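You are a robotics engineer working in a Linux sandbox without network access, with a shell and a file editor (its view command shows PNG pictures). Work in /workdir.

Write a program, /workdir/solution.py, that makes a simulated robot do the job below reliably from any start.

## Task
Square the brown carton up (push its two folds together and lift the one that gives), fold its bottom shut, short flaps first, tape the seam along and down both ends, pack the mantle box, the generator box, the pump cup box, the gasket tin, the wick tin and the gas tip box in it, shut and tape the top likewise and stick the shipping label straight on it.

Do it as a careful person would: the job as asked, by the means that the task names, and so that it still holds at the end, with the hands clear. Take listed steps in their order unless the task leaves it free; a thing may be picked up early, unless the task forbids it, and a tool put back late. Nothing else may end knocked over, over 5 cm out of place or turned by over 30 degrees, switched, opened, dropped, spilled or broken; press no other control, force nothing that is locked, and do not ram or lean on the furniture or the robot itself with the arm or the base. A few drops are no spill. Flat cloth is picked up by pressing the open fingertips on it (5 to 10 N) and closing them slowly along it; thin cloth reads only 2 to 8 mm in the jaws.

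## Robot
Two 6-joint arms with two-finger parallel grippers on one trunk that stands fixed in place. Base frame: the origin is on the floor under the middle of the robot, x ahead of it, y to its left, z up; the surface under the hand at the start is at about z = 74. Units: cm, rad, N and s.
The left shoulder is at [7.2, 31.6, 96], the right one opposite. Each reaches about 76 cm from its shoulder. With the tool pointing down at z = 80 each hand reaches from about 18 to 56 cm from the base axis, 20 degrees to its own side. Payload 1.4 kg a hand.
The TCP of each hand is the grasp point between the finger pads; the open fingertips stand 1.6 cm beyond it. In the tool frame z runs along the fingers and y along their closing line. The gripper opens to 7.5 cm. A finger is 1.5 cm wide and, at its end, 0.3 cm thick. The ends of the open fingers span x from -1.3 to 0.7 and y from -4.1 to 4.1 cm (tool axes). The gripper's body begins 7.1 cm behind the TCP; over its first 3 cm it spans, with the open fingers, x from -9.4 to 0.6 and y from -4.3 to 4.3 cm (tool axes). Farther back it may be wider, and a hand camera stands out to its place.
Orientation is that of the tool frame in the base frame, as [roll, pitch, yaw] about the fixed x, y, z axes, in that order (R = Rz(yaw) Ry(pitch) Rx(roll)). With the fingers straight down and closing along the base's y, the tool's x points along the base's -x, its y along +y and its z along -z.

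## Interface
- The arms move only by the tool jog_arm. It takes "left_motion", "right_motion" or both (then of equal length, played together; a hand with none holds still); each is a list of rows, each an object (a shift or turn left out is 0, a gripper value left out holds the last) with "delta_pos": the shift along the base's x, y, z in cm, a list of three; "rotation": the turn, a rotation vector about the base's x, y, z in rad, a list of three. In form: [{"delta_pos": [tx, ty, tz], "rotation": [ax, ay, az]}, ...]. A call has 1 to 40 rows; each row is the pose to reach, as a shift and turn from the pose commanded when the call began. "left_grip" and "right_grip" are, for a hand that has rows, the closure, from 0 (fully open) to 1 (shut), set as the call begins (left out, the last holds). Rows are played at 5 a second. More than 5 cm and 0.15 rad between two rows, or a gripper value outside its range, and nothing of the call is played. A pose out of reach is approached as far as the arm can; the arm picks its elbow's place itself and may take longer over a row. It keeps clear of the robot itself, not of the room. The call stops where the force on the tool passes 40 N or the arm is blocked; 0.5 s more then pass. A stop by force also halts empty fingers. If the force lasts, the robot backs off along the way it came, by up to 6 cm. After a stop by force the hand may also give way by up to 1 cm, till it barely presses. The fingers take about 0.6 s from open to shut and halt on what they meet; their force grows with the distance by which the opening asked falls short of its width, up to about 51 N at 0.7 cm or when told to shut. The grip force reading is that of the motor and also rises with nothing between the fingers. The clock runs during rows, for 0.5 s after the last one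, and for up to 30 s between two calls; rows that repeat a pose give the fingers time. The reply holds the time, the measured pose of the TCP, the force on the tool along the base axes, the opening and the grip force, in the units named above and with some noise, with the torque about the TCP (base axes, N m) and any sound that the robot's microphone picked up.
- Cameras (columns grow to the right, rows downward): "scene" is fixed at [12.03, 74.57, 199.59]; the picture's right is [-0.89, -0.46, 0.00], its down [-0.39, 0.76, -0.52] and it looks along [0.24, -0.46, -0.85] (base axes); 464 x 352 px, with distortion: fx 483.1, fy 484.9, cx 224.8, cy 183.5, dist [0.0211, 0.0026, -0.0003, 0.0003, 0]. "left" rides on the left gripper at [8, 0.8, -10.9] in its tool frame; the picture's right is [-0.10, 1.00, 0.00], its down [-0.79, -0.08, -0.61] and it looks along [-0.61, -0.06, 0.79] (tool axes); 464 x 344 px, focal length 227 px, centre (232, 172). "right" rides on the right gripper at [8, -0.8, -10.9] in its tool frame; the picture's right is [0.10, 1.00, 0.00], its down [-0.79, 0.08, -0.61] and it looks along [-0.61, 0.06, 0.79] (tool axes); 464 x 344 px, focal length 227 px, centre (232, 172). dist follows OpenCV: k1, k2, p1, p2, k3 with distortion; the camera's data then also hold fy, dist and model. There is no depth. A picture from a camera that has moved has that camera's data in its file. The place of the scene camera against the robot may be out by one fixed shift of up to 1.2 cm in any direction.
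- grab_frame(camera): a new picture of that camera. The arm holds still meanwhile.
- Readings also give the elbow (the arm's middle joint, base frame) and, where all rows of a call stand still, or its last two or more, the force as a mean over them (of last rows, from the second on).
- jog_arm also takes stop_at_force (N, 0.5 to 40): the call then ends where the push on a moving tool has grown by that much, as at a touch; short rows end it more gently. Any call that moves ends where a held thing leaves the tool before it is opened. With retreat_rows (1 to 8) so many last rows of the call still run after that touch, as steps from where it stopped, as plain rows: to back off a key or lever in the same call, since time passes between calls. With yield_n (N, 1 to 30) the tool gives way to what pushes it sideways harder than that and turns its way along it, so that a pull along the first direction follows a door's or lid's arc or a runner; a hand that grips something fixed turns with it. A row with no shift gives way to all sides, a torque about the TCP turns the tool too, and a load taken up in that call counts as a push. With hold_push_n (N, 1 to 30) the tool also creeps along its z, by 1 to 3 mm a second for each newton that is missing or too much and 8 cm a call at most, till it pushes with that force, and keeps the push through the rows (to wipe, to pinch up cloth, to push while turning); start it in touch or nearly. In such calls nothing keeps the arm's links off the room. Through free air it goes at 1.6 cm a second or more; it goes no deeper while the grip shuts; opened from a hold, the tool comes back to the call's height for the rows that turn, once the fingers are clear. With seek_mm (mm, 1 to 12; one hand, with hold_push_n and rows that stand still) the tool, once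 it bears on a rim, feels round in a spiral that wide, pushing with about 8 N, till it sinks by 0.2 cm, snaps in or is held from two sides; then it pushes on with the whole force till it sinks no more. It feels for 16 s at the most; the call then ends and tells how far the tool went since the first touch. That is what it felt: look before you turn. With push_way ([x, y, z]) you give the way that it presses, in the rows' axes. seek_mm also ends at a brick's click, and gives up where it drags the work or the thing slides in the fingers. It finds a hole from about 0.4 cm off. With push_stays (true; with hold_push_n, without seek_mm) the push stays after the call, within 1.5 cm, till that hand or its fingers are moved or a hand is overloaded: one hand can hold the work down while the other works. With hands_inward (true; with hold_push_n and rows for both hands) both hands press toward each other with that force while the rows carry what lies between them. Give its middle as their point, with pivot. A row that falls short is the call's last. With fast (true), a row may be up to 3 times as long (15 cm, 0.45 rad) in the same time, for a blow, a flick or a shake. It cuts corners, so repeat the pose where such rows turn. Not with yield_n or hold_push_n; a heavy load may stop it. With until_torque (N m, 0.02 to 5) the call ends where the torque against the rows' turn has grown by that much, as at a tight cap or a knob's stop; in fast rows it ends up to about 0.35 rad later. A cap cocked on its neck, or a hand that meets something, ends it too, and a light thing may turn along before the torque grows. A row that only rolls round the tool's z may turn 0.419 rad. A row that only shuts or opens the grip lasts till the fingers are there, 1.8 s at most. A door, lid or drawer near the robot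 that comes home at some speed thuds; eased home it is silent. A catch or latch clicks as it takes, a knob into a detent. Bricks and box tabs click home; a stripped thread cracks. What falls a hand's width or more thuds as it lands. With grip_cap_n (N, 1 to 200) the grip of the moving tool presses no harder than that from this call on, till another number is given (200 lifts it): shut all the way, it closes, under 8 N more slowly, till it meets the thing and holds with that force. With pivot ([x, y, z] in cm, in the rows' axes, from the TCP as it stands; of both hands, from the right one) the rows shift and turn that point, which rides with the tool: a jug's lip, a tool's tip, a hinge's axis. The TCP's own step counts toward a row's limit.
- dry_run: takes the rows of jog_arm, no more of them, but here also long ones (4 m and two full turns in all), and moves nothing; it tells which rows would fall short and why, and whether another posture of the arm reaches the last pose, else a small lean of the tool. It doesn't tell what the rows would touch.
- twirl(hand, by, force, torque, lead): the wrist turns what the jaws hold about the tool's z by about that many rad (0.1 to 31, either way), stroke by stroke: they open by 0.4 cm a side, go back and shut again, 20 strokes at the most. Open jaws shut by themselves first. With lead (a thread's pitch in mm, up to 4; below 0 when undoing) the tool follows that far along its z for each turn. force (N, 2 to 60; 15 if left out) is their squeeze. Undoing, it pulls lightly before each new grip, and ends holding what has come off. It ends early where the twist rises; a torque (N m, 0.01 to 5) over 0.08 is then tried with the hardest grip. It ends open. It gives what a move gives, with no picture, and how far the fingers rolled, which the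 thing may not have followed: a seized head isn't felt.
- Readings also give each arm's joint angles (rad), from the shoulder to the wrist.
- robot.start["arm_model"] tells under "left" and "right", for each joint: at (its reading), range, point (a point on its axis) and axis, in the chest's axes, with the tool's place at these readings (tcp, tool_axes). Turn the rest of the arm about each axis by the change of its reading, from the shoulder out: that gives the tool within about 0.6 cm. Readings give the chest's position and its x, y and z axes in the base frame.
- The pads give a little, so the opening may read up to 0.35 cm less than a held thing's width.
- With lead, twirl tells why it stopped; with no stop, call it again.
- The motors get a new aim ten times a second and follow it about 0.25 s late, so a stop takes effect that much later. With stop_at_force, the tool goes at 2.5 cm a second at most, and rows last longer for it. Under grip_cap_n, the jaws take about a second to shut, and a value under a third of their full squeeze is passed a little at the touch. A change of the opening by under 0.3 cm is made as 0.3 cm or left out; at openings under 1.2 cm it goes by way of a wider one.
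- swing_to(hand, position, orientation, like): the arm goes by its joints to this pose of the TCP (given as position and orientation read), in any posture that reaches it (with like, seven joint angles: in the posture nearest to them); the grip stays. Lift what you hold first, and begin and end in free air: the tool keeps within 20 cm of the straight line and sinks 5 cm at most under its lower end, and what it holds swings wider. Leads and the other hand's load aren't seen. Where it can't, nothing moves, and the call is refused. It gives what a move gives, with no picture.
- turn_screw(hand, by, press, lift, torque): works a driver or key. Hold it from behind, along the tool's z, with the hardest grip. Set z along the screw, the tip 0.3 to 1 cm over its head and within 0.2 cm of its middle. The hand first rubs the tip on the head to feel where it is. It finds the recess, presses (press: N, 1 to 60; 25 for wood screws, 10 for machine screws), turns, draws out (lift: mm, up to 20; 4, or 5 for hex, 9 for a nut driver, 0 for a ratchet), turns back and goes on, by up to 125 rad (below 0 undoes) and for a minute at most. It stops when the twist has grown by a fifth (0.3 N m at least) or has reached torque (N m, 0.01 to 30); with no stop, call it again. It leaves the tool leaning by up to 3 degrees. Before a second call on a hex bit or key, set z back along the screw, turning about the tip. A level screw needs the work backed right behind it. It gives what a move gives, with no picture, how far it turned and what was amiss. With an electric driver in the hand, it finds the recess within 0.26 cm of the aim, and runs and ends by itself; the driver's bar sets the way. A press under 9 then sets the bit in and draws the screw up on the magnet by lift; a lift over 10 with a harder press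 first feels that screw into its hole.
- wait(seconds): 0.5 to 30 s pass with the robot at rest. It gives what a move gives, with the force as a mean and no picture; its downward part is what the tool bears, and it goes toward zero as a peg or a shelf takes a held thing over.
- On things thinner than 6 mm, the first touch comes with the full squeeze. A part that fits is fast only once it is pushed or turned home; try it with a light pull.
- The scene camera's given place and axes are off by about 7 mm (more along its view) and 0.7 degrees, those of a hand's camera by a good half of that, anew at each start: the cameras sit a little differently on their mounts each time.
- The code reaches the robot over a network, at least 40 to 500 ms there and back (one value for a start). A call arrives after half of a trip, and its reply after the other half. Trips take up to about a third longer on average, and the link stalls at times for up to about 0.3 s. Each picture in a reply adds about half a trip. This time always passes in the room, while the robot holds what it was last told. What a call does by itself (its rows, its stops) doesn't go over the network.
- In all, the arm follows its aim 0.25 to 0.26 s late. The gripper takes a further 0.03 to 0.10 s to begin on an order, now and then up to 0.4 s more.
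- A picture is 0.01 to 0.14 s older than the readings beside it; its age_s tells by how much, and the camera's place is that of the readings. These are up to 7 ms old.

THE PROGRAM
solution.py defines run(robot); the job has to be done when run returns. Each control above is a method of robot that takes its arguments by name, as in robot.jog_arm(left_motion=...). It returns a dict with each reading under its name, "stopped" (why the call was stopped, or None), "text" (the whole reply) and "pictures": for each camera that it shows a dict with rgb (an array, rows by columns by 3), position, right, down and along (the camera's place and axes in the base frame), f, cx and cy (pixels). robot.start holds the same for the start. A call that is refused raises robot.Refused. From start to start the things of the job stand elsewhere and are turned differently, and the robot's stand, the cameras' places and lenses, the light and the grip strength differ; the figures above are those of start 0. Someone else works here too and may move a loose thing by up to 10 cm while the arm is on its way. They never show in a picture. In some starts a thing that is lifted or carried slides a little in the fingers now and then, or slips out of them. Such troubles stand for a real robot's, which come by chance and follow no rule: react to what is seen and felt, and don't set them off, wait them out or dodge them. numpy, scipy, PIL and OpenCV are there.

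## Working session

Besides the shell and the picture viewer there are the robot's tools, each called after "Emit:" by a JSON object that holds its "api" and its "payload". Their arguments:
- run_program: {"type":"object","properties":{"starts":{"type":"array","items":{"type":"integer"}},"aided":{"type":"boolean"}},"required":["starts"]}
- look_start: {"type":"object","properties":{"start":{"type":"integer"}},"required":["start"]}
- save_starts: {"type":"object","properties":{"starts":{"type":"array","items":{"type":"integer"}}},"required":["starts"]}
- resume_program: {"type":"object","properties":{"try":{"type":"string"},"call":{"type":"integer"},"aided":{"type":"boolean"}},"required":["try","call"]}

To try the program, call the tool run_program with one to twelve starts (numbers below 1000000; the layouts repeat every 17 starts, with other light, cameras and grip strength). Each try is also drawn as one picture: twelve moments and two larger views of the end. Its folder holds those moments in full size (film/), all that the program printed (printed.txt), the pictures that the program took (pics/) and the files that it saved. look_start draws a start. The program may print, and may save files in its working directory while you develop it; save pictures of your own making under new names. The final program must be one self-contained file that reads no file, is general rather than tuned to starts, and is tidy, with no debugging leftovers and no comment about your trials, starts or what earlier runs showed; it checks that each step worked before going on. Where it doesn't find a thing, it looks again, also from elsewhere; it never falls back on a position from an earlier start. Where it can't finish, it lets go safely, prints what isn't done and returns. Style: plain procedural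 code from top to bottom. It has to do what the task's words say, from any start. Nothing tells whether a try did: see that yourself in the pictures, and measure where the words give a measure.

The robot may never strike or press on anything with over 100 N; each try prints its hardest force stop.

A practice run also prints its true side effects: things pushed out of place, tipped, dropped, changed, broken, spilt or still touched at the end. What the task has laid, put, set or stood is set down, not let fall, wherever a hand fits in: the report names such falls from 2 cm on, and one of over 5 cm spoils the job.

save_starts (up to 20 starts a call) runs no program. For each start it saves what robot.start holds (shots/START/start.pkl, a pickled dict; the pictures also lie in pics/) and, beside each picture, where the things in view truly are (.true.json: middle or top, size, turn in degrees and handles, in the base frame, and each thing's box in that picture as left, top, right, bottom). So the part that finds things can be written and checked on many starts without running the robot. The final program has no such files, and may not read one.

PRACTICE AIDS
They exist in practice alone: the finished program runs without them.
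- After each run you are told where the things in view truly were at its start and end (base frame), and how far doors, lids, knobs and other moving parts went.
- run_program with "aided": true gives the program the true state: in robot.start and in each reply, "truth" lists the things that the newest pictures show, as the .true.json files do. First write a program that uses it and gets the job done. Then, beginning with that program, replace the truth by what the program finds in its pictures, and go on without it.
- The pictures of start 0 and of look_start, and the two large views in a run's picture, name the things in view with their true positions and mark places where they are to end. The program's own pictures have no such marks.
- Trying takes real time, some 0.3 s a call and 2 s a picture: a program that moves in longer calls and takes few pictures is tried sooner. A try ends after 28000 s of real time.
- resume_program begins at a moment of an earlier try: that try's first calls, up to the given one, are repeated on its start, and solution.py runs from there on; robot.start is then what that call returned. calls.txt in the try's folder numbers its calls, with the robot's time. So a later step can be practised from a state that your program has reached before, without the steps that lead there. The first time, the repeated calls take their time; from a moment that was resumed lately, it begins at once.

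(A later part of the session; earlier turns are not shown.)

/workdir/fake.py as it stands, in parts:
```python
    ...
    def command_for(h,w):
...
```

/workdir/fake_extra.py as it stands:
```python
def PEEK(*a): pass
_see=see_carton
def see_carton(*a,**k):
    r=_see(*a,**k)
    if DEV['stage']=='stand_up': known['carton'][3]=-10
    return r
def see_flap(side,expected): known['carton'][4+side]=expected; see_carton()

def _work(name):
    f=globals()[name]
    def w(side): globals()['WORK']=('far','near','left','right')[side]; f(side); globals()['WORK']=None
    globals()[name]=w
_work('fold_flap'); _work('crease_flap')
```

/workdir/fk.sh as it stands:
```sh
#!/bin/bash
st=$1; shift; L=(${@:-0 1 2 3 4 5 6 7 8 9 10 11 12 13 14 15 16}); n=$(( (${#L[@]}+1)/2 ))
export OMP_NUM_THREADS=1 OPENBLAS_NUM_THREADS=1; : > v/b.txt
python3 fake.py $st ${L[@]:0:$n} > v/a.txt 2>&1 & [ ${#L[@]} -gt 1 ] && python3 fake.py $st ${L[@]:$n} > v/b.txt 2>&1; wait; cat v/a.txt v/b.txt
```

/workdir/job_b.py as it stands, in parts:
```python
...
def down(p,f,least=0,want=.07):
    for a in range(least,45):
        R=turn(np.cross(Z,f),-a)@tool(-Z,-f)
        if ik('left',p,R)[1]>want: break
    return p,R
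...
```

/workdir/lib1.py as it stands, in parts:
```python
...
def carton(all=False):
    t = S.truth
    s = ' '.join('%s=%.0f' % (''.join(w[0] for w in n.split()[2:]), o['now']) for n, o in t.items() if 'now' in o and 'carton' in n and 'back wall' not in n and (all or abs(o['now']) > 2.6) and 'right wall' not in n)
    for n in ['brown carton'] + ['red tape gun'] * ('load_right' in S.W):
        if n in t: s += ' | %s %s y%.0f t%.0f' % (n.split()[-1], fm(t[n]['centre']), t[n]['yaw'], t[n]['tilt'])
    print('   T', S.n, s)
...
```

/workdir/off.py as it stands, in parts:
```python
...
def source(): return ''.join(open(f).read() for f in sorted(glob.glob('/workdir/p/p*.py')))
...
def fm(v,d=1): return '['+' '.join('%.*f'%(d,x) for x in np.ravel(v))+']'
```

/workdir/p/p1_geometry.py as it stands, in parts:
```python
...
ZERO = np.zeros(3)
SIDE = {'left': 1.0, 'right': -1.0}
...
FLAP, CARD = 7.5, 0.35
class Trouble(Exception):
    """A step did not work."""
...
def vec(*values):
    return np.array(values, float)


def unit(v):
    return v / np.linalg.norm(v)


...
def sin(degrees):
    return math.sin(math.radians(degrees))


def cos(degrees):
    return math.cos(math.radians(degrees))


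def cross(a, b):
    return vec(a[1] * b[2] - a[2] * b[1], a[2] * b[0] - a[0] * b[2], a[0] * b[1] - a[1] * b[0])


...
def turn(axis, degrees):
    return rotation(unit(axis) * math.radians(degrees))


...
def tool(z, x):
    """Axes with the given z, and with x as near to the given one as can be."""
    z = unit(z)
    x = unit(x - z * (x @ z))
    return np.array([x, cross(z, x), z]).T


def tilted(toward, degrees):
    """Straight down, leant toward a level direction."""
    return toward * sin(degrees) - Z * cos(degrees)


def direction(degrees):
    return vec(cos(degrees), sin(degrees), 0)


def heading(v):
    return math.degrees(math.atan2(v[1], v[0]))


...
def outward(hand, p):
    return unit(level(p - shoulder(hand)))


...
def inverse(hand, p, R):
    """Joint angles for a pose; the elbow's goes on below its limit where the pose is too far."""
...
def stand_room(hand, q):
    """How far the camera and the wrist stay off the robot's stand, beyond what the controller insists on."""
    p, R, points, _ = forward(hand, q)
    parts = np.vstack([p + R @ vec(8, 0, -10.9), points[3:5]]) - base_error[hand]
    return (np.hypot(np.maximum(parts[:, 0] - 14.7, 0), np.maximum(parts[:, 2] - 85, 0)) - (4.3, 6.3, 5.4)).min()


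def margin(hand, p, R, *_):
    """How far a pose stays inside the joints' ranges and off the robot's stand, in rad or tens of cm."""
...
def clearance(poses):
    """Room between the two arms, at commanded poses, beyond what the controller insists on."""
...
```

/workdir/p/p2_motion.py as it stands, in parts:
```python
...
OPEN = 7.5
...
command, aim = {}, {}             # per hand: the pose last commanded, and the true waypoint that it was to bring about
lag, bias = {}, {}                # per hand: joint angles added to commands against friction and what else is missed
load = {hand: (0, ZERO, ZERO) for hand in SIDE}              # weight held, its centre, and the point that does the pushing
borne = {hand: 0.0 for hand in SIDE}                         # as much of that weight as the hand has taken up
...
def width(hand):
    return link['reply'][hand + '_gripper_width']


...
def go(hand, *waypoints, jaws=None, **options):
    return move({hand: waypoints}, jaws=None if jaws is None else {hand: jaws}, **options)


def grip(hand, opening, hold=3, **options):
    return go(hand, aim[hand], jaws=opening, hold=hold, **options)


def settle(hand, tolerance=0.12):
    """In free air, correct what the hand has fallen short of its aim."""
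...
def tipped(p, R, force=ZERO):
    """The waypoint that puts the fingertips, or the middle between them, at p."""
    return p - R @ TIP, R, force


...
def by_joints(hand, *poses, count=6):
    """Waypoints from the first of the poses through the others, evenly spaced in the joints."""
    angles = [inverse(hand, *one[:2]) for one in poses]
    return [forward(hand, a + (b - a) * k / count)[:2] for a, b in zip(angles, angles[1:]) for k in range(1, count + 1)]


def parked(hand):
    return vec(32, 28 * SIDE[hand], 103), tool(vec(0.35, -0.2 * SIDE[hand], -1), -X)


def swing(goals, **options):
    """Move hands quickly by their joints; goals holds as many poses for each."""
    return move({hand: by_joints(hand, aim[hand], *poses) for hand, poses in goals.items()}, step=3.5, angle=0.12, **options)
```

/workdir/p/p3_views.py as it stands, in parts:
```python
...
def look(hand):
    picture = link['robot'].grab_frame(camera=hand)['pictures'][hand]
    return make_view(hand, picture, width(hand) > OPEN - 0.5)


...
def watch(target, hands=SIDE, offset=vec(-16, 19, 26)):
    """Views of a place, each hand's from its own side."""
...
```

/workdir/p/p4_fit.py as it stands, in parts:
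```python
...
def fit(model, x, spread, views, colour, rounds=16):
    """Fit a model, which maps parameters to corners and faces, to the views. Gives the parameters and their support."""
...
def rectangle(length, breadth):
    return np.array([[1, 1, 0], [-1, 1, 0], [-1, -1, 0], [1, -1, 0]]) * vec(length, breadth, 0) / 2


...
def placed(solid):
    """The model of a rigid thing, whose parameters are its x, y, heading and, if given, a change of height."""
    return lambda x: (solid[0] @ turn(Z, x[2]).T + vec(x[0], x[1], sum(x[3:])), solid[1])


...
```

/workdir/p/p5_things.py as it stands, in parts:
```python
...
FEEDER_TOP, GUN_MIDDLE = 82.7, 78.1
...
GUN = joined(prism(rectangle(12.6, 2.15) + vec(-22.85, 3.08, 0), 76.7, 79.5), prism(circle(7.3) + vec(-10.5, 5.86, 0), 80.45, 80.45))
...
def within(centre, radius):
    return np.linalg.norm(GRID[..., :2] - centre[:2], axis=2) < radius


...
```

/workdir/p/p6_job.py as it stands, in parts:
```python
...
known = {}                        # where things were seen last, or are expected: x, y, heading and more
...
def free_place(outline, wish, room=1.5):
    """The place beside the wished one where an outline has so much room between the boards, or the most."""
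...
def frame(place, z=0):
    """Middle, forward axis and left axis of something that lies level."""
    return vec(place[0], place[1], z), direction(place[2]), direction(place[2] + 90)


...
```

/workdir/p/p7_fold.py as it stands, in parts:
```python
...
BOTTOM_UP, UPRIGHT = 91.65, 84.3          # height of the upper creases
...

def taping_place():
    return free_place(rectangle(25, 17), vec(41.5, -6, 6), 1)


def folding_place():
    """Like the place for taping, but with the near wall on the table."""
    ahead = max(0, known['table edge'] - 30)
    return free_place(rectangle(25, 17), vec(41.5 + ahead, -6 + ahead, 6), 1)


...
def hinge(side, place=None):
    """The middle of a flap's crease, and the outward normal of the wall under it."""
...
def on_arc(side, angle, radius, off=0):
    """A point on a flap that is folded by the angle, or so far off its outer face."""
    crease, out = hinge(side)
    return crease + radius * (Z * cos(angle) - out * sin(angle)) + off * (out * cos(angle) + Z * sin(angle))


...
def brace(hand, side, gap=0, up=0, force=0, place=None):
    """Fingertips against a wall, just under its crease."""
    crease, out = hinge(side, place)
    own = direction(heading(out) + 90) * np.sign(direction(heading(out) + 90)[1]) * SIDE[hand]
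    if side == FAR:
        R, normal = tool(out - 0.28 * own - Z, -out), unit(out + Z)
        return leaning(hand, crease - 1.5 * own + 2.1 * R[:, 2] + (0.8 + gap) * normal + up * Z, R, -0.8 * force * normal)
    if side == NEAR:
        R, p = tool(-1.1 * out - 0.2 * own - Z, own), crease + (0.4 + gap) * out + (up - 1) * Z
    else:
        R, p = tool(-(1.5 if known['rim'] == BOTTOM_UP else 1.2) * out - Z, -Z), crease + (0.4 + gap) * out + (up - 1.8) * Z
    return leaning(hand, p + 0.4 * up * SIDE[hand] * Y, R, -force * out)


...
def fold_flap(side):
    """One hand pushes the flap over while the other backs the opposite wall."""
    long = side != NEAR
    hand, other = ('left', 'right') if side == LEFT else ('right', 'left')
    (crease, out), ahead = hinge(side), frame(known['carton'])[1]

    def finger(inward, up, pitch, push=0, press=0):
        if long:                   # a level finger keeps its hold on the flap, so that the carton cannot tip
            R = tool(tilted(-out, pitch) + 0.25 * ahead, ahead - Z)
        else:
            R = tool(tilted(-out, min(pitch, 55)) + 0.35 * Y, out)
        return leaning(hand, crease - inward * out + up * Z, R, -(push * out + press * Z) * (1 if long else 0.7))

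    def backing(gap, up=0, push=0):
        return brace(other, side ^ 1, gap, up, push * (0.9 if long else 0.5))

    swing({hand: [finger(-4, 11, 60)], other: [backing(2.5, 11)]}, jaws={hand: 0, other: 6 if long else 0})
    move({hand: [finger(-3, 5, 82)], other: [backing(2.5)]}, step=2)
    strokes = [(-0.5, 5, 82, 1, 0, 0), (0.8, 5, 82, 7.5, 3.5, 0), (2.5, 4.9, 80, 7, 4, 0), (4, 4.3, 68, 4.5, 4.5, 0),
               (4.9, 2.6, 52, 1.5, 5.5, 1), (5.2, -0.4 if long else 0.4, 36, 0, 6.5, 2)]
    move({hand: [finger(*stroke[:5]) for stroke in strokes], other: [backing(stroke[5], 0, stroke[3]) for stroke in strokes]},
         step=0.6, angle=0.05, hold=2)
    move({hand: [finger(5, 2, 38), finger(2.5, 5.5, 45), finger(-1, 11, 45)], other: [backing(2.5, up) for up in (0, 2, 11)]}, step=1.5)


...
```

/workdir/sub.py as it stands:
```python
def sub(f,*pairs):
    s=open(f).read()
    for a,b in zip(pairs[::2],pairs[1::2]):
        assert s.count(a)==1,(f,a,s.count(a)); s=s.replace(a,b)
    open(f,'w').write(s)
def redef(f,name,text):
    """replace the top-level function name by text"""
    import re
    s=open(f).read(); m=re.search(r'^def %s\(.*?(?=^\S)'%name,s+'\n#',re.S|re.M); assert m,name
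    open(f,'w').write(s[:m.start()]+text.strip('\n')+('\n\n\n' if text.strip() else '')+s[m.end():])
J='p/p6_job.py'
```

View /workdir/v/m.png

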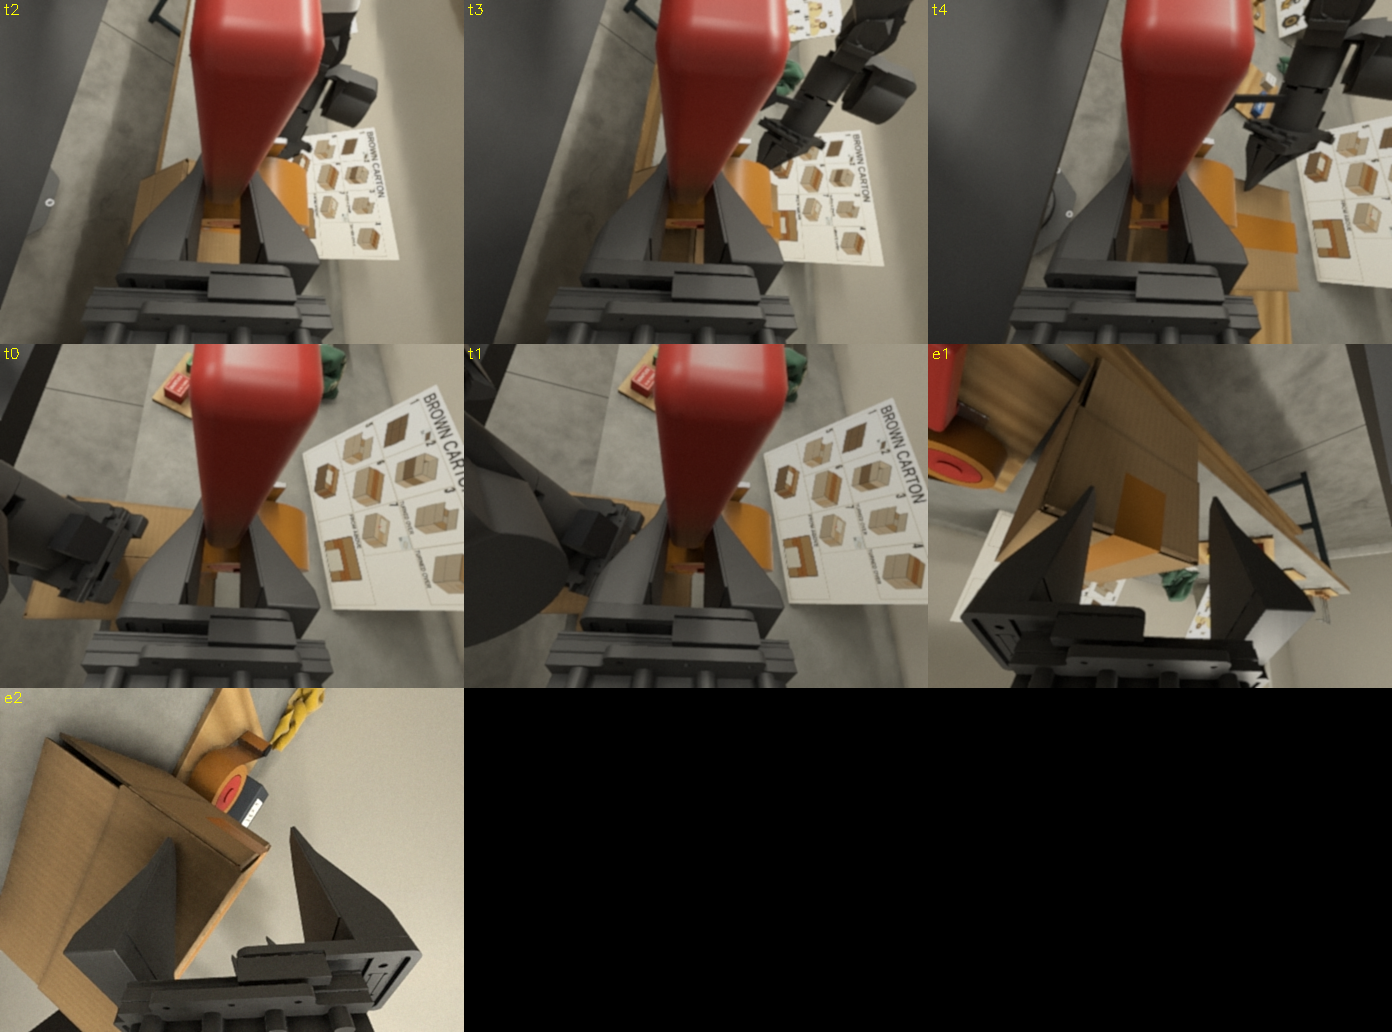

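```bash
cd /workdir
cat > p/p8_tape.py <<'E'


# ---------------------------------------------------------------- taping

GUN_GRIP = vec(-18.7, 3.08, 0), tool(vec(sin(35), 0, -cos(35)), vec(-cos(35), 0, -sin(35)))     # the hand, in the gun's axes

# Places of the roller: along the seam, above the top, the handle's tilt, and the force forward and down.
FIRST_TAB = [(14, -5.5, 9, 0, 0), (12.55, -5.5, 9, 0, 0), (12.55, -5.5, 9, -6, 0), (12.55, -3.5, 11, -6, 0), (12.55, -1.3, 15, -6, 0),
             (12.55, -0.3, 15, -3, 0), (11.8, 1.3, 15, -1.5, 0), (8.5, 1.5, 15, 0, 0), (8.5, 1.2, 15, 0, 9)]
SEAM = [(2, 1.2, 25, -1, 9), (-4, 1.2, 35, -1, 9), (-11, 1.2, 48, 0, 7), (-11.3, 1.2, 50, 0, 0), (-13.4, 0, 52, 0, 0), (-14, -2.4, 52, 0, 0)]
LAST_TAB = [(-12.55, -2.7, 52, 0, 0), (-12.55, -2.7, 52, 6, 0), (-12.55, -5.5, 52, 6, 0), (-12.55, -5.5, 28, 6, 0), (-12.55, -5.5, 28, 0, 0),
            (-17, -5.9, 22, 0, 0)]


def top_frame():
    return frame(known['carton'], known['rim'] + CARD)


def lying(place, up=0):
    """The hand's waypoint on the gun as that lies on its side."""
    axes = turn(Z, place[2])
    return frame(place, GUN_MIDDLE + up)[0] + axes @ GUN_GRIP[0], axes @ GUN_GRIP[1]


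def rolling(along, up, tilt, push=0, press=0, aside=0):
    """The hand's waypoint with the gun's roller over the seam. The gun may turn a little where the arm needs that."""
    middle, ahead, left = top_frame()
    roller, nose = middle + along * ahead + aside * left + up * Z, tilted(ahead, tilt)
    options = []
    for angle in sorted(range(-10, 11), key=abs):
        axes = turn(Z, angle + 0.6 * aside) @ np.array([nose, cross(nose, left), -left]).T
        options.append((roller + axes @ GUN_GRIP[0], axes @ GUN_GRIP[1], push * ahead - press * Z))
    return max(options, key=lambda option: min(margin('right', *option), 0.1))


def straddle(up, force=0, back=0, aside=0):
    """The left hand's fingertips on either side of the seam."""
    middle, ahead, left = top_frame()
    way = unit(ahead - 0.25 * left)
    return tipped(middle - (2 + back) * ahead + aside * left + up * Z, tool(tilted(way, 38 + 1.5 * up), -way), -force * Z)


def anchor(up, force=0, aside=5.8):
    """The left hand's fingertips on the top, out of the gun's way."""
    middle, ahead, left = top_frame()
    return tipped(middle + 2 * ahead + aside * left + up * Z, tool(tilted(unit(0.45 * ahead - left), 42), -ahead - 0.45 * left), -force * Z)


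def see_gun():
    views = []
    for offset in (vec(-16, -6, 26), vec(-22, -14, 32), vec(-8, -14, 30)):
        middle, nose, _ = frame(known['gun'], GUN_MIDDLE)
        views += watch(middle - 16 * nose, ['right'], offset)
        place, score = find_gun(views, within(known['gun'], 14 + 6 * (len(views) - 1)))
        if score > 0.4:
            known['gun'] = place
            return
    raise Trouble('the tape gun is not to be seen')


def take_gun():
    for _ in range(5):
        see_gun()
        p, R = lying(known['gun'])
        swing({'right': [(p - 9 * R[:, 2] + 2 * Z, R)], 'left': [parked('left')]}, hold=3)
        place, score = fit(placed(GUN), known['gun'], [0.5, 0.5, 1.5], [look('right')], 'red')
        if score < 0.3 or np.abs(place - known['gun']).max() > 2:
            continue
        known.setdefault('gun home', known['gun'])
        go('right', (p - 4 * R[:, 2], R), jaws=6, step=1.5, grip_cap_n=200)
        go('right', (p, R), step=0.6, hold=2)
        grip('right', 0, hold=5)
        offset, axes = GUN_GRIP
        load['right'] = (5, (vec(-14, 4, 0) - offset) @ axes, -offset @ axes)
        if abs(width('right') - 2.15) < 0.4 and go('right', (p + 3 * Z, R), (p + 11 * Z, R), step=0.8, hold=2):
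            return
        load['right'] = (0, ZERO, ZERO)
        grip('right', OPEN)
        go('right', (aim['right'][0] - 9 * R[:, 2] + 2 * Z, R))
    raise Trouble('the tape gun cannot be picked up')


def gun_route(place):
    """From above the lying gun to upright beyond the carton."""
    p, R = lying(place, 19)
    return [(p - 4 * X, turn(Y, -12) @ R), rolling(16, 6.5, 55, aside=-19), rolling(15, 2.5, 28, aside=-10), rolling(14.5, -1.5, 18)]


def hold_flaps():
    swing({'left': [straddle(10)]}, jaws={'left': OPEN})
    go('left', straddle(5.5))
    go('left', straddle(3, 1), straddle(1.3, 6), step=0.5)
    go('left', straddle(1.3, 7), jaws=3, hold=4)
    go('left', straddle(0, 13), hold=1)


def roll(places):
    return go('right', *[rolling(*place) for place in places], step=0.5, angle=0.05, hold=2)


def lay_tape():
    hold_flaps()
    go('right', *by_joints('right', aim['right'], *gun_route(known['gun'])), step=2, hold=2)
    roll(FIRST_TAB)
    go('left', straddle(0), straddle(2.4, 0, 2, 1), straddle(3.4, 0, 2, 10), anchor(3, 0, 9), anchor(2), step=1.5)
    go('left', anchor(0), anchor(0, 11), jaws=0, step=0.5)
    roll(SEAM)
    roll(LAST_TAB)
    go('left', anchor(0), anchor(4, 0, 10), anchor(8, 0, 22), step=2)


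def put_gun():
    home = known['gun home']
    route = [rolling(-15, 2.5, 30), rolling(-8, 5.5, 40), rolling(10, 7.5, 60, aside=-8), gun_route(home)[0], lying(home, 8)]
    go('right', *by_joints('right', aim['right'], *route), step=2.5, hold=2)
    settle('right')
    go('right', lying(home, 0.3), step=0.6)
    load['right'] = (0, ZERO, ZERO)
    go('right', lying(home), hold=8)
    grip('right', 5.3)
    p, R = lying(home)
    go('right', (p - 6 * R[:, 2], R), (p - 12 * R[:, 2] + 8 * Z, R))
    known['gun'] = home
E
cat > p/pz_run.py <<'E'


STEPS = [survey, lay_out, hook_flap, square_up, stand_up, true_up, fold_flaps, take_gun, lay_tape, put_gun]
E
cat >> fake_extra.py <<'E'
HELD.update(take_gun=2.18, lay_tape=2.18, put_gun=2.18)
def find_gun(*a): return known['gun'],.6
def _shut(name):
    f=globals()[name]
    def w(): known['carton'][6:]=90; f()
    globals()[name]=w
_shut('hold_flaps')
E
./fk.sh take_gun:put_gun | cut -c1-330
```

```text
0 DONE 112 0
1 DONE 113 0
2 DONE 119 0
3 FAILED put_gun 111 Trouble('a pose is out of reach') move:298 < go:322 < put_gun:1291 | take_gun ik -0.11 r[31 -39 83]S | take_gun stand -1.25 r[31 -40 83]
4 DONE 112 0
5 DONE 112 0 | take_gun ik -0.02 r[32 -44 83]S | take_gun stand -0.20 r[32 -44 82] | put_gun ik -0.05 r[31 -44 83]S | put_gun stand -0.24 r[32 -44 84]
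6 DONE 112 0
7 DONE 112 0
8 DONE 112 0
9 DONE 112 0
10 DONE 119 0
11 DONE 112 0
12 DONE 112 0
13 DONE 112 0
14 DONE 112 0
15 DONE 119 0
16 DONE 112 0
```

```bash
cd /workdir && python3 - <<'P'
from sub import *
T='p/p8_tape.py'
sub(T,"swing({'right': [(p - 9 * R[:, 2] + 2 * Z, R)], 'left': [parked('left')]}, hold=3)","above = p - 5 * R[:, 2] + 6 * Z, R\n        swing({'right': [above], 'left': [parked('left')]}, hold=3)",
"go('right', (p - 4 * R[:, 2], R), jaws=6","go('right', (p - 3 * R[:, 2] + Z, R), jaws=6",
"go('right', (aim['right'][0] - 9 * R[:, 2] + 2 * Z, R))","go('right', above)",
"go('right', (p - 6 * R[:, 2], R), (p - 12 * R[:, 2] + 8 * Z, R))","go('right', (p - 3 * R[:, 2] + Z, R), (p - 6 * R[:, 2] + 12 * Z, R))")
P
cat off.py | head -30
cat > t.py <<'P'
from off import *
g={'__name__':'j'}; exec(source(),g); globals().update(g)
import sys
for rim in ((91.65,84.3)[int(sys.argv[1])],):
  known['rim']=rim; print('rim',rim,'rows y; cols x=38..47; best yaw range with margin>.03')
  for y in (-10,-8,-6,-4,-2,0):
    o=[]
    for x in (38,40,42,44,46,48):
        ok=[]
        for yaw in range(-8,19,2):
            known['carton']=vec(x,y,yaw,0,90,90,90,90)
            m=min(margin('right',*rolling(*p)) for p in FIRST_TAB[::2]+SEAM[2:]+LAST_TAB[2:])
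            if m>.03: ok.append(yaw)
        o.append('%3d..%-3d'%(ok[0],ok[-1]) if ok else '   --   ')
    print('%3d'%y,*o)
P
(python3 t.py 0 > v/a.txt &  python3 t.py 1 > v/b.txt; wait); cat v/a.txt v/b.txt
```

```text
"""offline access to a run"""
import glob,pickle,cv2,numpy as np,json,os
np.set_printoptions(precision=2,suppress=True,linewidth=170)
def source(): return ''.join(open(f).read() for f in sorted(glob.glob('/workdir/p/p*.py')))
def folder(s): return glob.glob('/workdir/runs/11[234]_start%d'%s)[0]
KEYS=('joint_error','base_error','mount_error','white')
def restore(g,run,stage='survey',keys=KEYS+('known',)):
    st=pickle.load(open(run+'/states.pkl','rb'))[stage]
    for a in keys: g[a].update(st[a])
def looks(g,run,stage=None):
    L=[l for l in pickle.load(open(run+'/dev.pkl','rb'))['looks'] if stage in (None,l['stage'])]
    V=[dict(g['make_view'](l['hand'],dict(l['cam'],rgb=cv2.imdecode(l['png'],1)),l['w']>7),n=l['n'],truth=l['truth'],stage=l['stage']) for l in L if l['hand']!='scene']
    return V,{k:o for l in L for k,o in l['truth'].items()}
def surveyed(g,s,again=False):
    """views of survey s under the present calibration code (cached)"""
    f='/workdir/v/cal_%d.pkl'%s
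    if again or not os.path.exists(f):
        for h in g['SIDE']:
            g['joint_error'][h]=np.zeros(6); g['mount_error'][h]=np.zeros(6); g['base_error'][h]=np.zeros(3); g['white'][h]=np.zeros(2); g['command'][h]=(np.zeros(3),np.eye(3))
        V,T=looks(g,folder(s)); keep=g['pose']; g['pose']=lambda h:(); g['calibrate'](V); g['pose']=keep; g['balance'](V)
        pickle.dump({k:g[k] for k in KEYS},open(f,'wb'))
    for k,v in pickle.load(open(f,'rb')).items(): g[k].update(v)
    return looks(g,folder(s))
def fm(v,d=1): return '['+' '.join('%.*f'%(d,x) for x in np.ravel(v))+']'
rim 91.65 rows y; cols x=38..47; best yaw range with margin>.03
-10   0..14   -4..16   -4..12   -4..8    -8..2    -8..-2 
 -8   0..18    0..18   -2..12   -4..8    -6..2      --   
 -6   4..18    2..18    0..12   -2..8    -4..2      --   
 -4   6..18    4..18    2..12    0..8      --       --   
 -2   8..18    6..16    4..12    2..6      --       --   
  0  10..18    6..16    6..12     --       --       --   
rim 84.3 rows y; cols x=38..47; best yaw range with margin>.03
-10   8..16    8..18    8..18    6..14    6..10    4..4  
 -8  12..18   10..18   10..18    8..14    8..10     --   
 -6  14..18   14..18   12..18   10..14    8..10     --   
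 -4  18..18   16..18   14..18   12..14   10..10     --   
 -2    --     18..18   16..18   14..14     --       --   
  0    --       --     18..18   14..14     --       --   
```

```bash
cd /workdir && cat > t.py <<'P'
from off import *
g={'__name__':'j'}; exec(source(),g); globals().update(g)
for rim,pl in ((91.65,(42,-6,6)),(84.3,(42,-6,6)),(84.3,(43,-6,12)),(84.3,(43,-2,12))):
    known['rim']=rim; known['carton']=vec(*pl,0,90,90,90,90); print(rim,pl)
    for p in FIRST_TAB[::4]+SEAM[2::3]+LAST_TAB[2:4]+LAST_TAB[5:]:
        w=rolling(*p); q=inverse('right',*w[:2]); print('  ',p[:3],fm(w[0],0),fm(q,2),'m %.2f st %.1f'%(margin('right',*w),stand_room('right',q)),'yaw %.0f'%(heading(-cross(Z,(w[1]@GUN_GRIP[1].T)[:,2]))+180-360-pl[2]))
P
python3 t.py
```

```text
91.65 (42, -6, 6)
   (14, -5.5, 9) [56 -5 105] [0.19 0.89 0.71 1.15 0.66 1.87] m 0.11 st 42.8 yaw -366
   (12.55, -1.3, 15) [53 -5 110] [0.19 0.80 0.70 1.27 0.64 1.71] m 0.11 st 43.3 yaw -360
   (8.5, 1.2, 15) [49 -5 112] [0.20 0.58 0.97 1.21 0.64 1.72] m 0.17 st 41.9 yaw -360
   (-11, 1.2, 48) [19 -8 108] [0.45 -0.95 2.59 0.45 0.89 1.86] m 0.12 st 21.6 yaw -360
   (-14, -2.4, 52) [16 -11 104] [0.22 -1.04 2.74 0.58 0.57 1.51] m 0.08 st 16.8 yaw -350
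   (-12.55, -5.5, 52) [17 -11 100] [0.21 -0.93 2.85 0.39 0.56 1.49] m 0.05 st 13.8 yaw -350
   (-12.55, -5.5, 28) [23 -8 104] [0.33 -0.59 2.51 0.50 0.74 1.87] m 0.14 st 20.5 yaw -360
   (-17, -5.9, 22) [21 -8 105] [0.36 -0.67 2.51 0.63 0.74 1.93] m 0.13 st 20.3 yaw -360
84.3 (42, -6, 6)
   (14, -5.5, 9) [56 -5 98] [0.18 1.02 0.73 1.12 0.63 1.70] m 0.12 st 40.8 yaw -360
   (12.55, -1.3, 15) [53 -5 102] [0.19 0.74 1.10 0.93 0.64 1.71] m 0.21 st 39.1 yaw -360
   (8.5, 1.2, 15) [49 -5 105] [0.20 0.54 1.32 0.90 0.64 1.72] m 0.26 st 37.1 yaw -360
   (-11, 1.2, 48) [20 -10 101] [0.20 -0.72 2.77 0.34 0.56 1.47] m 0.07 st 14.9 yaw -350
   (-14, -2.4, 52) [16 -11 96] [0.22 -1.00 3.03 0.26 0.57 1.51] m 0.01 st 9.5 yaw -350
   (-12.55, -5.5, 52) [17 -11 93] [0.21 -0.67 3.12 -0.14 0.56 1.49] m -0.06 st 6.6 yaw -350
   (-12.55, -5.5, 28) [24 -9 97] [0.26 -0.33 2.65 0.29 0.63 1.62] m 0.10 st 14.5 yaw -353
   (-17, -5.9, 22) [21 -9 97] [0.28 -0.38 2.64 0.47 0.62 1.60] m 0.10 st 14.2 yaw -351
84.3 (43, -6, 12)
   (14, -5.5, 9) [57 -3 98] [0.21 1.05 0.68 1.09 0.64 1.77] m 0.10 st 41.2 yaw -367
   (12.55, -1.3, 15) [53 -4 102] [0.20 0.96 0.70 1.23 0.61 1.56] m 0.11 st 41.2 yaw -360
   (8.5, 1.2, 15) [49 -5 105] [0.20 0.71 1.03 1.15 0.61 1.56] m 0.19 st 39.2 yaw -360
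   (-11, 1.2, 48) [21 -12 101] [0.07 -0.53 2.65 0.54 0.45 1.16] m 0.10 st 15.6 yaw -353
   (-14, -2.4, 52) [17 -14 96] [-0.03 -0.50 2.81 0.60 0.37 0.81] m 0.06 st 10.1 yaw -350
   (-12.55, -5.5, 52) [19 -13 93] [-0.01 -0.30 2.87 0.29 0.38 0.87] m 0.05 st 7.7 yaw -350
   (-12.55, -5.5, 28) [25 -10 97] [0.19 -0.29 2.61 0.35 0.60 1.54] m 0.11 st 15.0 yaw -360
   (-17, -5.9, 22) [22 -10 97] [0.19 -0.37 2.63 0.52 0.60 1.54] m 0.11 st 14.4 yaw -360
84.3 (43, -2, 12)
   (14, -5.5, 9) [57 1 98] [0.28 1.04 0.71 0.96 0.67 1.91] m 0.11 st 40.7 yaw -368
   (12.55, -1.3, 15) [53 0 102] [0.28 0.97 0.68 1.14 0.63 1.68] m 0.10 st 41.2 yaw -360
   (8.5, 1.2, 15) [49 -1 105] [0.28 0.72 1.03 1.03 0.63 1.69] m 0.19 st 39.2 yaw -360
   (-11, 1.2, 48) [21 -9 101] [0.26 -0.49 2.67 0.26 0.53 1.41] m 0.10 st 16.0 yaw -350
   (-14, -2.4, 52) [17 -10 96] [0.26 -0.64 2.95 0.05 0.52 1.42] m 0.03 st 10.1 yaw -350
   (-12.55, -5.5, 52) [19 -9 93] [0.26 -0.35 3.00 -0.29 0.52 1.42] m 0.01 st 7.7 yaw -350
   (-12.55, -5.5, 28) [25 -6 97] [0.38 -0.27 2.64 0.10 0.71 1.80] m 0.10 st 15.0 yaw -360
   (-17, -5.9, 22) [22 -6 97] [0.39 -0.35 2.65 0.27 0.69 1.81] m 0.10 st 14.5 yaw -359
```

```bash
cd /workdir && cat > t.py <<'P'
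from off import *
import sys
g={'__name__':'j'}; exec(source(),g); globals().update(g)
rim=(91.65,84.3)[int(sys.argv[1])]; known['rim']=rim
for sg in (15,25,45):
  g['GUN_GRIP']=vec(-18.7, 3.08, 0), tool(vec(sin(sg), 0, -cos(sg)), vec(-cos(sg), 0, -sin(sg)))
  K=[pickle.load(open('v/known_%d.pkl'%s,'rb'))['gun'] for s in range(17)]
  print('rim',rim,'sigma',sg,'pick',fm([min(margin('right',*lying(k,u)) for u in (0,11)) for k in K],2))
  for y in (-9,-6,-3,0):
    o=[]
    for x in (38,40,42,44,46,48):
        ok=[]
        for yaw in range(-9,19,3):
            known['carton']=vec(x,y,yaw,0,90,90,90,90)
            if all(margin('right',*rolling(*p))>.03 for p in LAST_TAB[2:]+FIRST_TAB[::2]+SEAM[2:]): ok.append(yaw)
        o.append('%3d..%-3d'%(ok[0],ok[-1]) if ok else '   --   ')
    print('%3d'%y,*o)
P
(python3 t.py 0 > v/a.txt &  python3 t.py 1 > v/b.txt; wait); cat v/a.txt v/b.txt
```

```text
rim 91.65 sigma 15 pick [0.28 0.29 0.32 0.19 0.21 0.22 0.22 0.28 0.19 0.27 0.29 0.26 0.30 0.30 0.29 0.31 0.21]
 -9   3..15    3..15    0..15    0..12   -3..9    -6..-6 
 -6   9..18    6..18    6..18    3..15    0..6      --   
 -3  12..18    9..18    6..18    3..9      --       --   
  0  15..18   12..18    9..12     --       --       --   
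rim 91.65 sigma 25 pick [0.23 0.29 0.26 0.14 0.17 0.17 0.17 0.22 0.14 0.22 0.30 0.21 0.25 0.25 0.23 0.26 0.16]
 -9   3..15    3..18    0..15    0..9    -3..6    -6..3  
 -6   6..18    6..18    3..15    3..12   -3..6      --   
 -3  12..18    9..18    6..15    3..12     --       --   
  0  15..18   12..18    6..15     --       --       --   
rim 91.65 sigma 45 pick [0.13 0.20 0.17 0.06 0.08 0.10 0.09 0.14 0.06 0.13 0.20 0.12 0.16 0.16 0.14 0.16 0.08]
 -9   3..15    0..15   -3..9    -6..3    -6..-3     --   
 -6   6..18    3..15    0..9     0..3      --       --   
 -3   6..18    6..12    3..6      --       --       --   
  0   9..15    9..12     --       --       --       --   
rim 84.3 sigma 15 pick [0.28 0.29 0.32 0.19 0.21 0.22 0.22 0.28 0.19 0.27 0.29 0.26 0.30 0.30 0.29 0.31 0.21]
 -9   6..18    6..18    3..18    3..15    3..12    0..9  
 -6   9..18    9..18    9..18    6..18    6..15    3..3  
 -3  15..18   12..18   12..18    9..18    6..9      --   
  0  18..18   15..18   12..18     --       --       --   
rim 84.3 sigma 25 pick [0.23 0.29 0.26 0.14 0.17 0.17 0.17 0.22 0.14 0.22 0.30 0.21 0.25 0.25 0.23 0.26 0.16]
 -9   9..18    9..18    6..18    6..15    3..12    3..6  
 -6  12..18   12..18    9..18    9..15    6..12    3..6  
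 -3  18..18   15..18   12..18   12..15    9..12     --   
  0    --     18..18   15..18   12..15     --       --   
rim 84.3 sigma 45 pick [0.13 0.20 0.17 0.06 0.08 0.10 0.09 0.14 0.06 0.13 0.20 0.12 0.16 0.16 0.14 0.16 0.08]
 -9  12..18   12..18   12..18   12..12     --       --   
 -6  18..18   15..18   15..18     --       --       --   
 -3    --       --       --       --       --       --   
  0    --       --       --       --       --       --   
```

```bash
cd /workdir && sed -i 's/for sg in (15,25,45)/for sg in (0,8)/; s/range(-9,19,3)/range(-9,25,3)/' t.py && (python3 t.py 0 > v/a.txt &  python3 t.py 1 > v/b.txt; wait); cat v/a.txt v/b.txt; python3 - <<'P'
import pickle,numpy as np
for s in range(17):
    k=pickle.load(open('/workdir/v/known_%d.pkl'%s,'rb')); print(s,np.round(k['tool board']),np.round(k['order board']),np.round(k['gun']),round(k['sheet']))
P
```

```text
rim 91.65 sigma 0 pick [0.28 0.17 0.23 0.26 0.29 0.29 0.30 0.29 0.26 0.29 0.17 0.30 0.25 0.25 0.27 0.23 0.28]
 -9    --       --       --       --       --       --   
 -6    --       --       --       --       --       --   
 -3    --       --       --       --       --       --   
  0    --       --       --       --       --       --   
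rim 91.65 sigma 8 pick [0.32 0.24 0.28 0.22 0.25 0.25 0.26 0.31 0.22 0.31 0.24 0.30 0.30 0.30 0.32 0.29 0.24]
 -9   3..15    3..15    0..15    0..15   -3..12     --   
 -6   6..18    6..21    6..21    3..18     --       --   
 -3  12..24    9..24    6..21     --       --       --   
  0  15..24   12..21     --       --       --       --   
rim 84.3 sigma 0 pick [0.28 0.17 0.23 0.26 0.29 0.29 0.30 0.29 0.26 0.29 0.17 0.30 0.25 0.25 0.27 0.23 0.28]
 -9    --       --       --       --       --       --   
 -6    --       --       --       --       --       --   
 -3    --       --       --       --       --       --   
  0    --       --       --       --       --       --   
rim 84.3 sigma 8 pick [0.32 0.24 0.28 0.22 0.25 0.25 0.26 0.31 0.22 0.31 0.24 0.30 0.30 0.30 0.32 0.29 0.24]
 -9   3..18    3..18    3..18    3..18    0..15    0..9  
 -6   9..24    9..24    6..21    6..18    3..15     --   
 -3  12..24   12..24    9..24    9..18     --       --   
  0  15..24   15..24   12..21     --       --       --   
0 [ 49. -32.   0.] [ 52.  40. 177.] [ 62. -30.  -0.] 72
1 [ 54. -31.   1.] [55. 40. 69.] [ 68. -29.   1.] 80
2 [ 51. -43.   0.] [ 53.  35. 170.] [ 65. -40.   0.] 74
3 [ 40. -44.   0.] [41. 36. 72.] [ 53. -42.   1.] 66
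4 [ 43. -33.   1.] [38. 47. 20.] [ 57. -31.   0.] 66
5 [ 40. -49.  -1.] [ 40.  29. 125.] [ 53. -48.  -1.] 66
6 [ 44. -38.   3.] [45. 36. 82.] [ 58. -35.   2.] 67
7 [ 48. -42.   2.] [46. 35. 37.] [ 61. -39.   2.] 70
8 [ 41. -38.  -0.] [40. 41. 71.] [ 55. -36.  -0.] 65
9 [ 48. -41.   1.] [45. 32. 30.] [ 61. -39.   0.] 68
10 [ 53. -48.   2.] [49. 24. 10.] [ 66. -45.   1.] 74
11 [ 48. -33.   2.] [46. 43. 22.] [ 61. -30.   1.] 70
12 [ 50. -28.   5.] [ 51.  50. 149.] [ 64. -25.   5.] 74
13 [ 50. -41.   4.] [53. 37. 21.] [ 64. -38.   4.] 75
14 [ 49. -34.  -1.] [ 48.  42. 159.] [ 63. -33.  -2.] 75
15 [ 51. -33.   0.] [46. 44. -0.] [ 65. -30.   0.] 74
16 [ 42. -43.  -2.] [45. 26. 86.] [ 55. -41.  -1.] 65
```

```bash
cd /workdir && python3 - <<'P'
from sub import *
T='p/p8_tape.py'; F='p/p7_fold.py'
sub(T,"GUN_GRIP = vec(-18.7, 3.08, 0), tool(vec(sin(35), 0, -cos(35)), vec(-cos(35), 0, -sin(35)))     # the hand, in the gun's axes",
"GUN_GRIP = vec(-18.5, 3.08, -0.4), tool(tilted(X, 15), -X)           # the hand on the handle, from the roller, in the gun's axes")
redef(F,'taping_place','''
def taping_place():
    """Where the right arm can draw the gun over the whole seam."""
    y = free_place(rectangle(25, 17), vec(41.5, -6, 11), 1)[1]
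    return free_place(rectangle(25, 17), vec(41.5 - 0.1 * (y + 6), y, 11 + 0.6 * (y + 6)), 1)
''')
sub(T,"above = p - 5 * R[:, 2] + 6 * Z, R","above = p - 3 * X + 9 * Z, turn(Y, -15) @ R")
P
./fk.sh fold_flaps:put_gun | cut -c1-330
```

```text
0 FAILED fold_flaps 86 Trouble('a pose is out of reach') move:298 < fold_flap:1125 < w:11 < fold_flaps:1166 | watch/swing ik -0.01 r[43 -21 102]j4 | fold_flap/swing ik -0.05 r[44 -21 101]j4 | fold_flap ik -0.05 r[44 -21 101]j4 | fold_flap box 0.42 r body-right[33 -7 95]
1 FAILED fold_flaps 80 Trouble('a pose is out of reach') move:298 < fold_flap:1125 < w:11 < fold_flaps:1166 | watch/swing ik -0.02 r[43 -22 102]j4 | fold_flap/swing ik -0.07 r[44 -22 101]j6 | fold_flap ik -0.07 r[44 -22 101]j6 | fold_flap box 0.42 r body-right[38 -3 95]
2 FAILED fold_flaps 86 Trouble('a pose is out of reach') move:298 < fold_flap:1125 < w:11 < fold_flaps:1166 | watch/swing ik -0.04 r[42 -22 102]j4 | fold_flap/swing ik -0.07 r[44 -22 101]j6 | fold_flap ik -0.07 r[44 -22 101]j6 | fold_flap box 0.42 r body-right[35 -5 95] | fold_flap arms -0.38 [55 -5 91][35 -7 93]
3 DONE 112 0 | fold_flap box 0.42 r body-right[33 -7 95] | lay_tape arms 0.24 [41 1 93][49 -5 109]
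4 DONE 112 0 | fold_flap box 0.42 r body-right[33 -7 95] | fold_flap arms -0.46 [52 -6 90][33 -9 93]
5 DONE 112 0 | fold_flap ik -0.00 r[43 -18 97]j5 | fold_flap box 0.42 r body-right[33 -7 95]
6 DONE 112 0 | fold_flap box 0.42 r body-right[33 -7 95]
7 DONE 112 0 | fold_flap box 0.42 r body-right[33 -7 95]
8 DONE 112 0 | fold_flap ik -0.03 r[43 -18 97]j5 | fold_flap box 0.42 r body-right[33 -7 95]
9 DONE 112 0 | fold_flap box 0.42 r body-right[33 -7 95]
10 FAILED fold_flaps 86 Trouble('a pose is out of reach') move:298 < fold_flap:1125 < w:11 < fold_flaps:1166 | watch/swing ik -0.01 r[41 -22 103]j4 | fold_flap/swing ik -0.06 r[44 -22 101]j6 | fold_flap ik -0.06 r[44 -22 101]j6 | fold_flap box 0.42 r body-right[37 -4 95]
11 DONE 112 0 | fold_flap box 0.42 r body-right[33 -7 95]
12 DONE 120 0 | fold_flap box -1.78 r body-wN[41 -6 92]
13 DONE 112 0 | fold_flap box 0.42 r body-right[34 -6 95]
14 DONE 112 0 | fold_flap box 0.42 r body-right[33 -7 95]
15 FAILED fold_flaps 86 Trouble('a pose is out of reach') move:298 < fold_flap:1125 < w:11 < fold_flaps:1166 | watch/swing ik -0.02 r[42 -22 102]j4 | fold_flap/swing ik -0.07 r[44 -22 101]j6 | fold_flap ik -0.07 r[44 -22 101]j6 | fold_flap box 0.42 r body-right[35 -5 95]
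16 DONE 112 0 | fold_flap ik -0.01 r[43 -18 97]j5 | fold_flap box 0.42 r body-right[33 -7 95]
```

```bash
cd /workdir && python3 - <<'P'
from sub import *
F='p/p7_fold.py'
sub(F,"R = tool(tilted(-out, pitch) + 0.25 * ahead, ahead - Z)","R = tool(tilted(direction(-76 * SIDE[hand]), pitch), X - Z)",
"(crease, out), ahead = hinge(side), frame(known['carton'])[1]","crease, out = hinge(side)",
"R, p = tool(-(1.5 if known['rim'] == BOTTOM_UP else 1.2) * out - Z, -Z), crease","R, p = tool(-(1.5 if known['rim'] == BOTTOM_UP else 1.2) * out + 0.05 * up * X - Z, -Z), crease")
P
cat > t.py <<'P'
from off import *
g={'__name__':'j'}; exec(source(),g); globals().update(g)
for s in range(17):
    known.update(pickle.load(open('v/known_%d.pkl'%s,'rb'))); print(s,fm(folding_place()),fm(taping_place()))
P
python3 t.py; ./fk.sh fold_flaps:put_gun 0 1 2 4 5 8 10 12 15 16| cut -c1-330
```

```text
0 [41.5 -6.0 6.0] [41.4 -5.0 11.6]
1 [46.2 -1.3 6.0] [41.5 -6.0 11.0]
2 [43.3 -4.2 6.0] [41.5 -6.0 11.0]
3 [41.5 -6.0 6.0] [41.5 -6.0 11.0]
4 [41.5 -6.0 6.0] [41.5 -6.0 11.0]
5 [41.5 -6.0 6.0] [41.5 -6.0 11.0]
6 [41.5 -6.0 6.0] [41.5 -6.0 11.0]
7 [41.5 -6.0 6.0] [41.5 -6.0 11.0]
8 [41.5 -6.0 6.0] [41.5 -6.0 11.0]
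9 [41.5 -6.0 6.0] [41.5 -6.0 11.0]
10 [44.8 -2.7 6.0] [41.5 -6.0 11.0]
11 [41.5 -6.0 6.0] [41.5 -6.0 11.0]
12 [42.2 -3.8 6.0] [41.2 -2.2 12.9]
13 [42.4 -5.1 6.0] [41.5 -6.0 11.0]
14 [41.5 -6.0 6.0] [41.5 -6.0 11.0]
15 [43.4 -4.1 6.0] [41.5 -6.0 11.0]
16 [41.5 -6.0 6.0] [41.5 -6.0 11.0]
0 DONE 119 0 | fold_flap box 0.42 r body-right[33 -7 95]
1 DONE 113 0 | fold_flap box 0.42 r body-right[38 -3 95] | lay_tape arms -0.71 [41 1 93][48 -4 110]
2 DONE 119 0 | fold_flap box 0.42 r body-right[35 -5 95] | fold_flap arms -0.38 [55 -5 91][35 -7 93]
4 DONE 112 0 | fold_flap box 0.42 r body-right[33 -7 95] | fold_flap arms -0.46 [52 -6 90][33 -9 93]
5 DONE 112 0 | fold_flap box 0.42 r body-right[33 -7 95]
8 DONE 112 0 | fold_flap box 0.42 r body-right[33 -7 95]
10 DONE 119 0 | fold_flap box -1.77 r body-near[41 -10 92]
12 DONE 119 0 | fold_flap box 0.42 r body-right[34 -5 95]
15 DONE 120 0 | fold_flap box 0.42 r body-right[35 -5 95]
16 DONE 112 0 | fold_flap box 0.42 r body-right[33 -7 95]
```

```bash
cd /workdir && python3 - <<'P'
from sub import *
redef('p/p1_geometry.py','lean','''
def lean(hand, p, R, wanted=0.09):
    """The axes R, leant away from the shoulder by as little as it takes to reach p."""
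    axis, options = cross(outward(hand, p), Z), []
    for angle in range(0, 62, 2):
        room = margin(hand, p, turn(axis, angle) @ R)
        options.append((min(room, wanted) - 0.0015 * angle, angle))
        if room > wanted:
            break
    return turn(axis, max(options)[1]) @ R
''')
P
cat > t.py <<'P'
from off import *
g={'__name__':'j'}; exec(source(),g); globals().update(g)
def cmd(h,w):
    aim[h]=w=(*w,ZERO)[:3]; lag[h]=bias[h]=np.zeros(6); borne[h]=load[h][0]; return command_for(h,w)
o,a=GUN_GRIP; load['right']=(5,(vec(-14,4,0)-o)@a,-o@a)
for rim in (91.65,84.3):
  for pl in ((41.5,-6,11),(43,-4,8),(40,-7,15)):
    known['rim']=rim; known['carton']=vec(*pl,0,90,90,90,90)
    r0=cmd('right',rolling(*FIRST_TAB[-1])); RS=[cmd('right',rolling(*p)) for p in FIRST_TAB[-1:]+SEAM+LAST_TAB[1:4]]
    c=lambda l,r:clearance({'left':cmd('left',l),'right':r})
    print(rim,pl,'hold',fm([min(c(straddle(0,13),cmd('right',rolling(*p))) for p in FIRST_TAB)]),'exit',fm([c(l,r0) for l in (straddle(0),straddle(2.4,0,2,1),straddle(3.4,0,2,10),anchor(3,0,9),anchor(2),anchor(0))]),'seam',fm([c(anchor(0,11),r) for r in RS]),'ik %.2f'%margin('left',*anchor(0)))
P
python3 t.py
```

```text
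91.65 (41.5, -6, 11) hold [4.3] exit [3.0 5.1 10.5 5.0 2.3 1.5] seam [5.8 8.1 9.6 11.1 13.5 14.8 14.8 13.2 11.6 9.7] ik 0.28
91.65 (43, -4, 8) hold [4.2] exit [2.9 5.0 10.4 5.1 2.5 1.7] seam [6.0 8.2 9.3 11.3 13.7 15.3 15.3 12.5 10.9 10.0] ik 0.30
91.65 (40, -7, 15) hold [4.2] exit [2.7 4.7 10.3 5.0 2.3 1.5] seam [5.7 8.3 9.6 11.8 13.3 14.4 13.4 12.1 10.0 10.4] ik 0.26
84.3 (41.5, -6, 11) hold [5.2] exit [2.8 4.9 10.3 4.9 2.1 1.3] seam [5.7 7.9 9.5 12.0 13.8 15.1 13.8 12.2 10.3 9.5] ik 0.25
84.3 (43, -4, 8) hold [5.0] exit [2.8 4.8 10.2 5.0 2.3 1.5] seam [5.9 7.9 9.3 12.1 14.1 15.1 14.7 11.5 9.9 9.2] ik 0.26
84.3 (40, -7, 15) hold [5.1] exit [3.0 4.9 10.3 4.7 1.8 1.0] seam [5.4 8.1 9.5 11.6 13.5 14.0 13.0 10.9 8.9 10.1] ik 0.22
```

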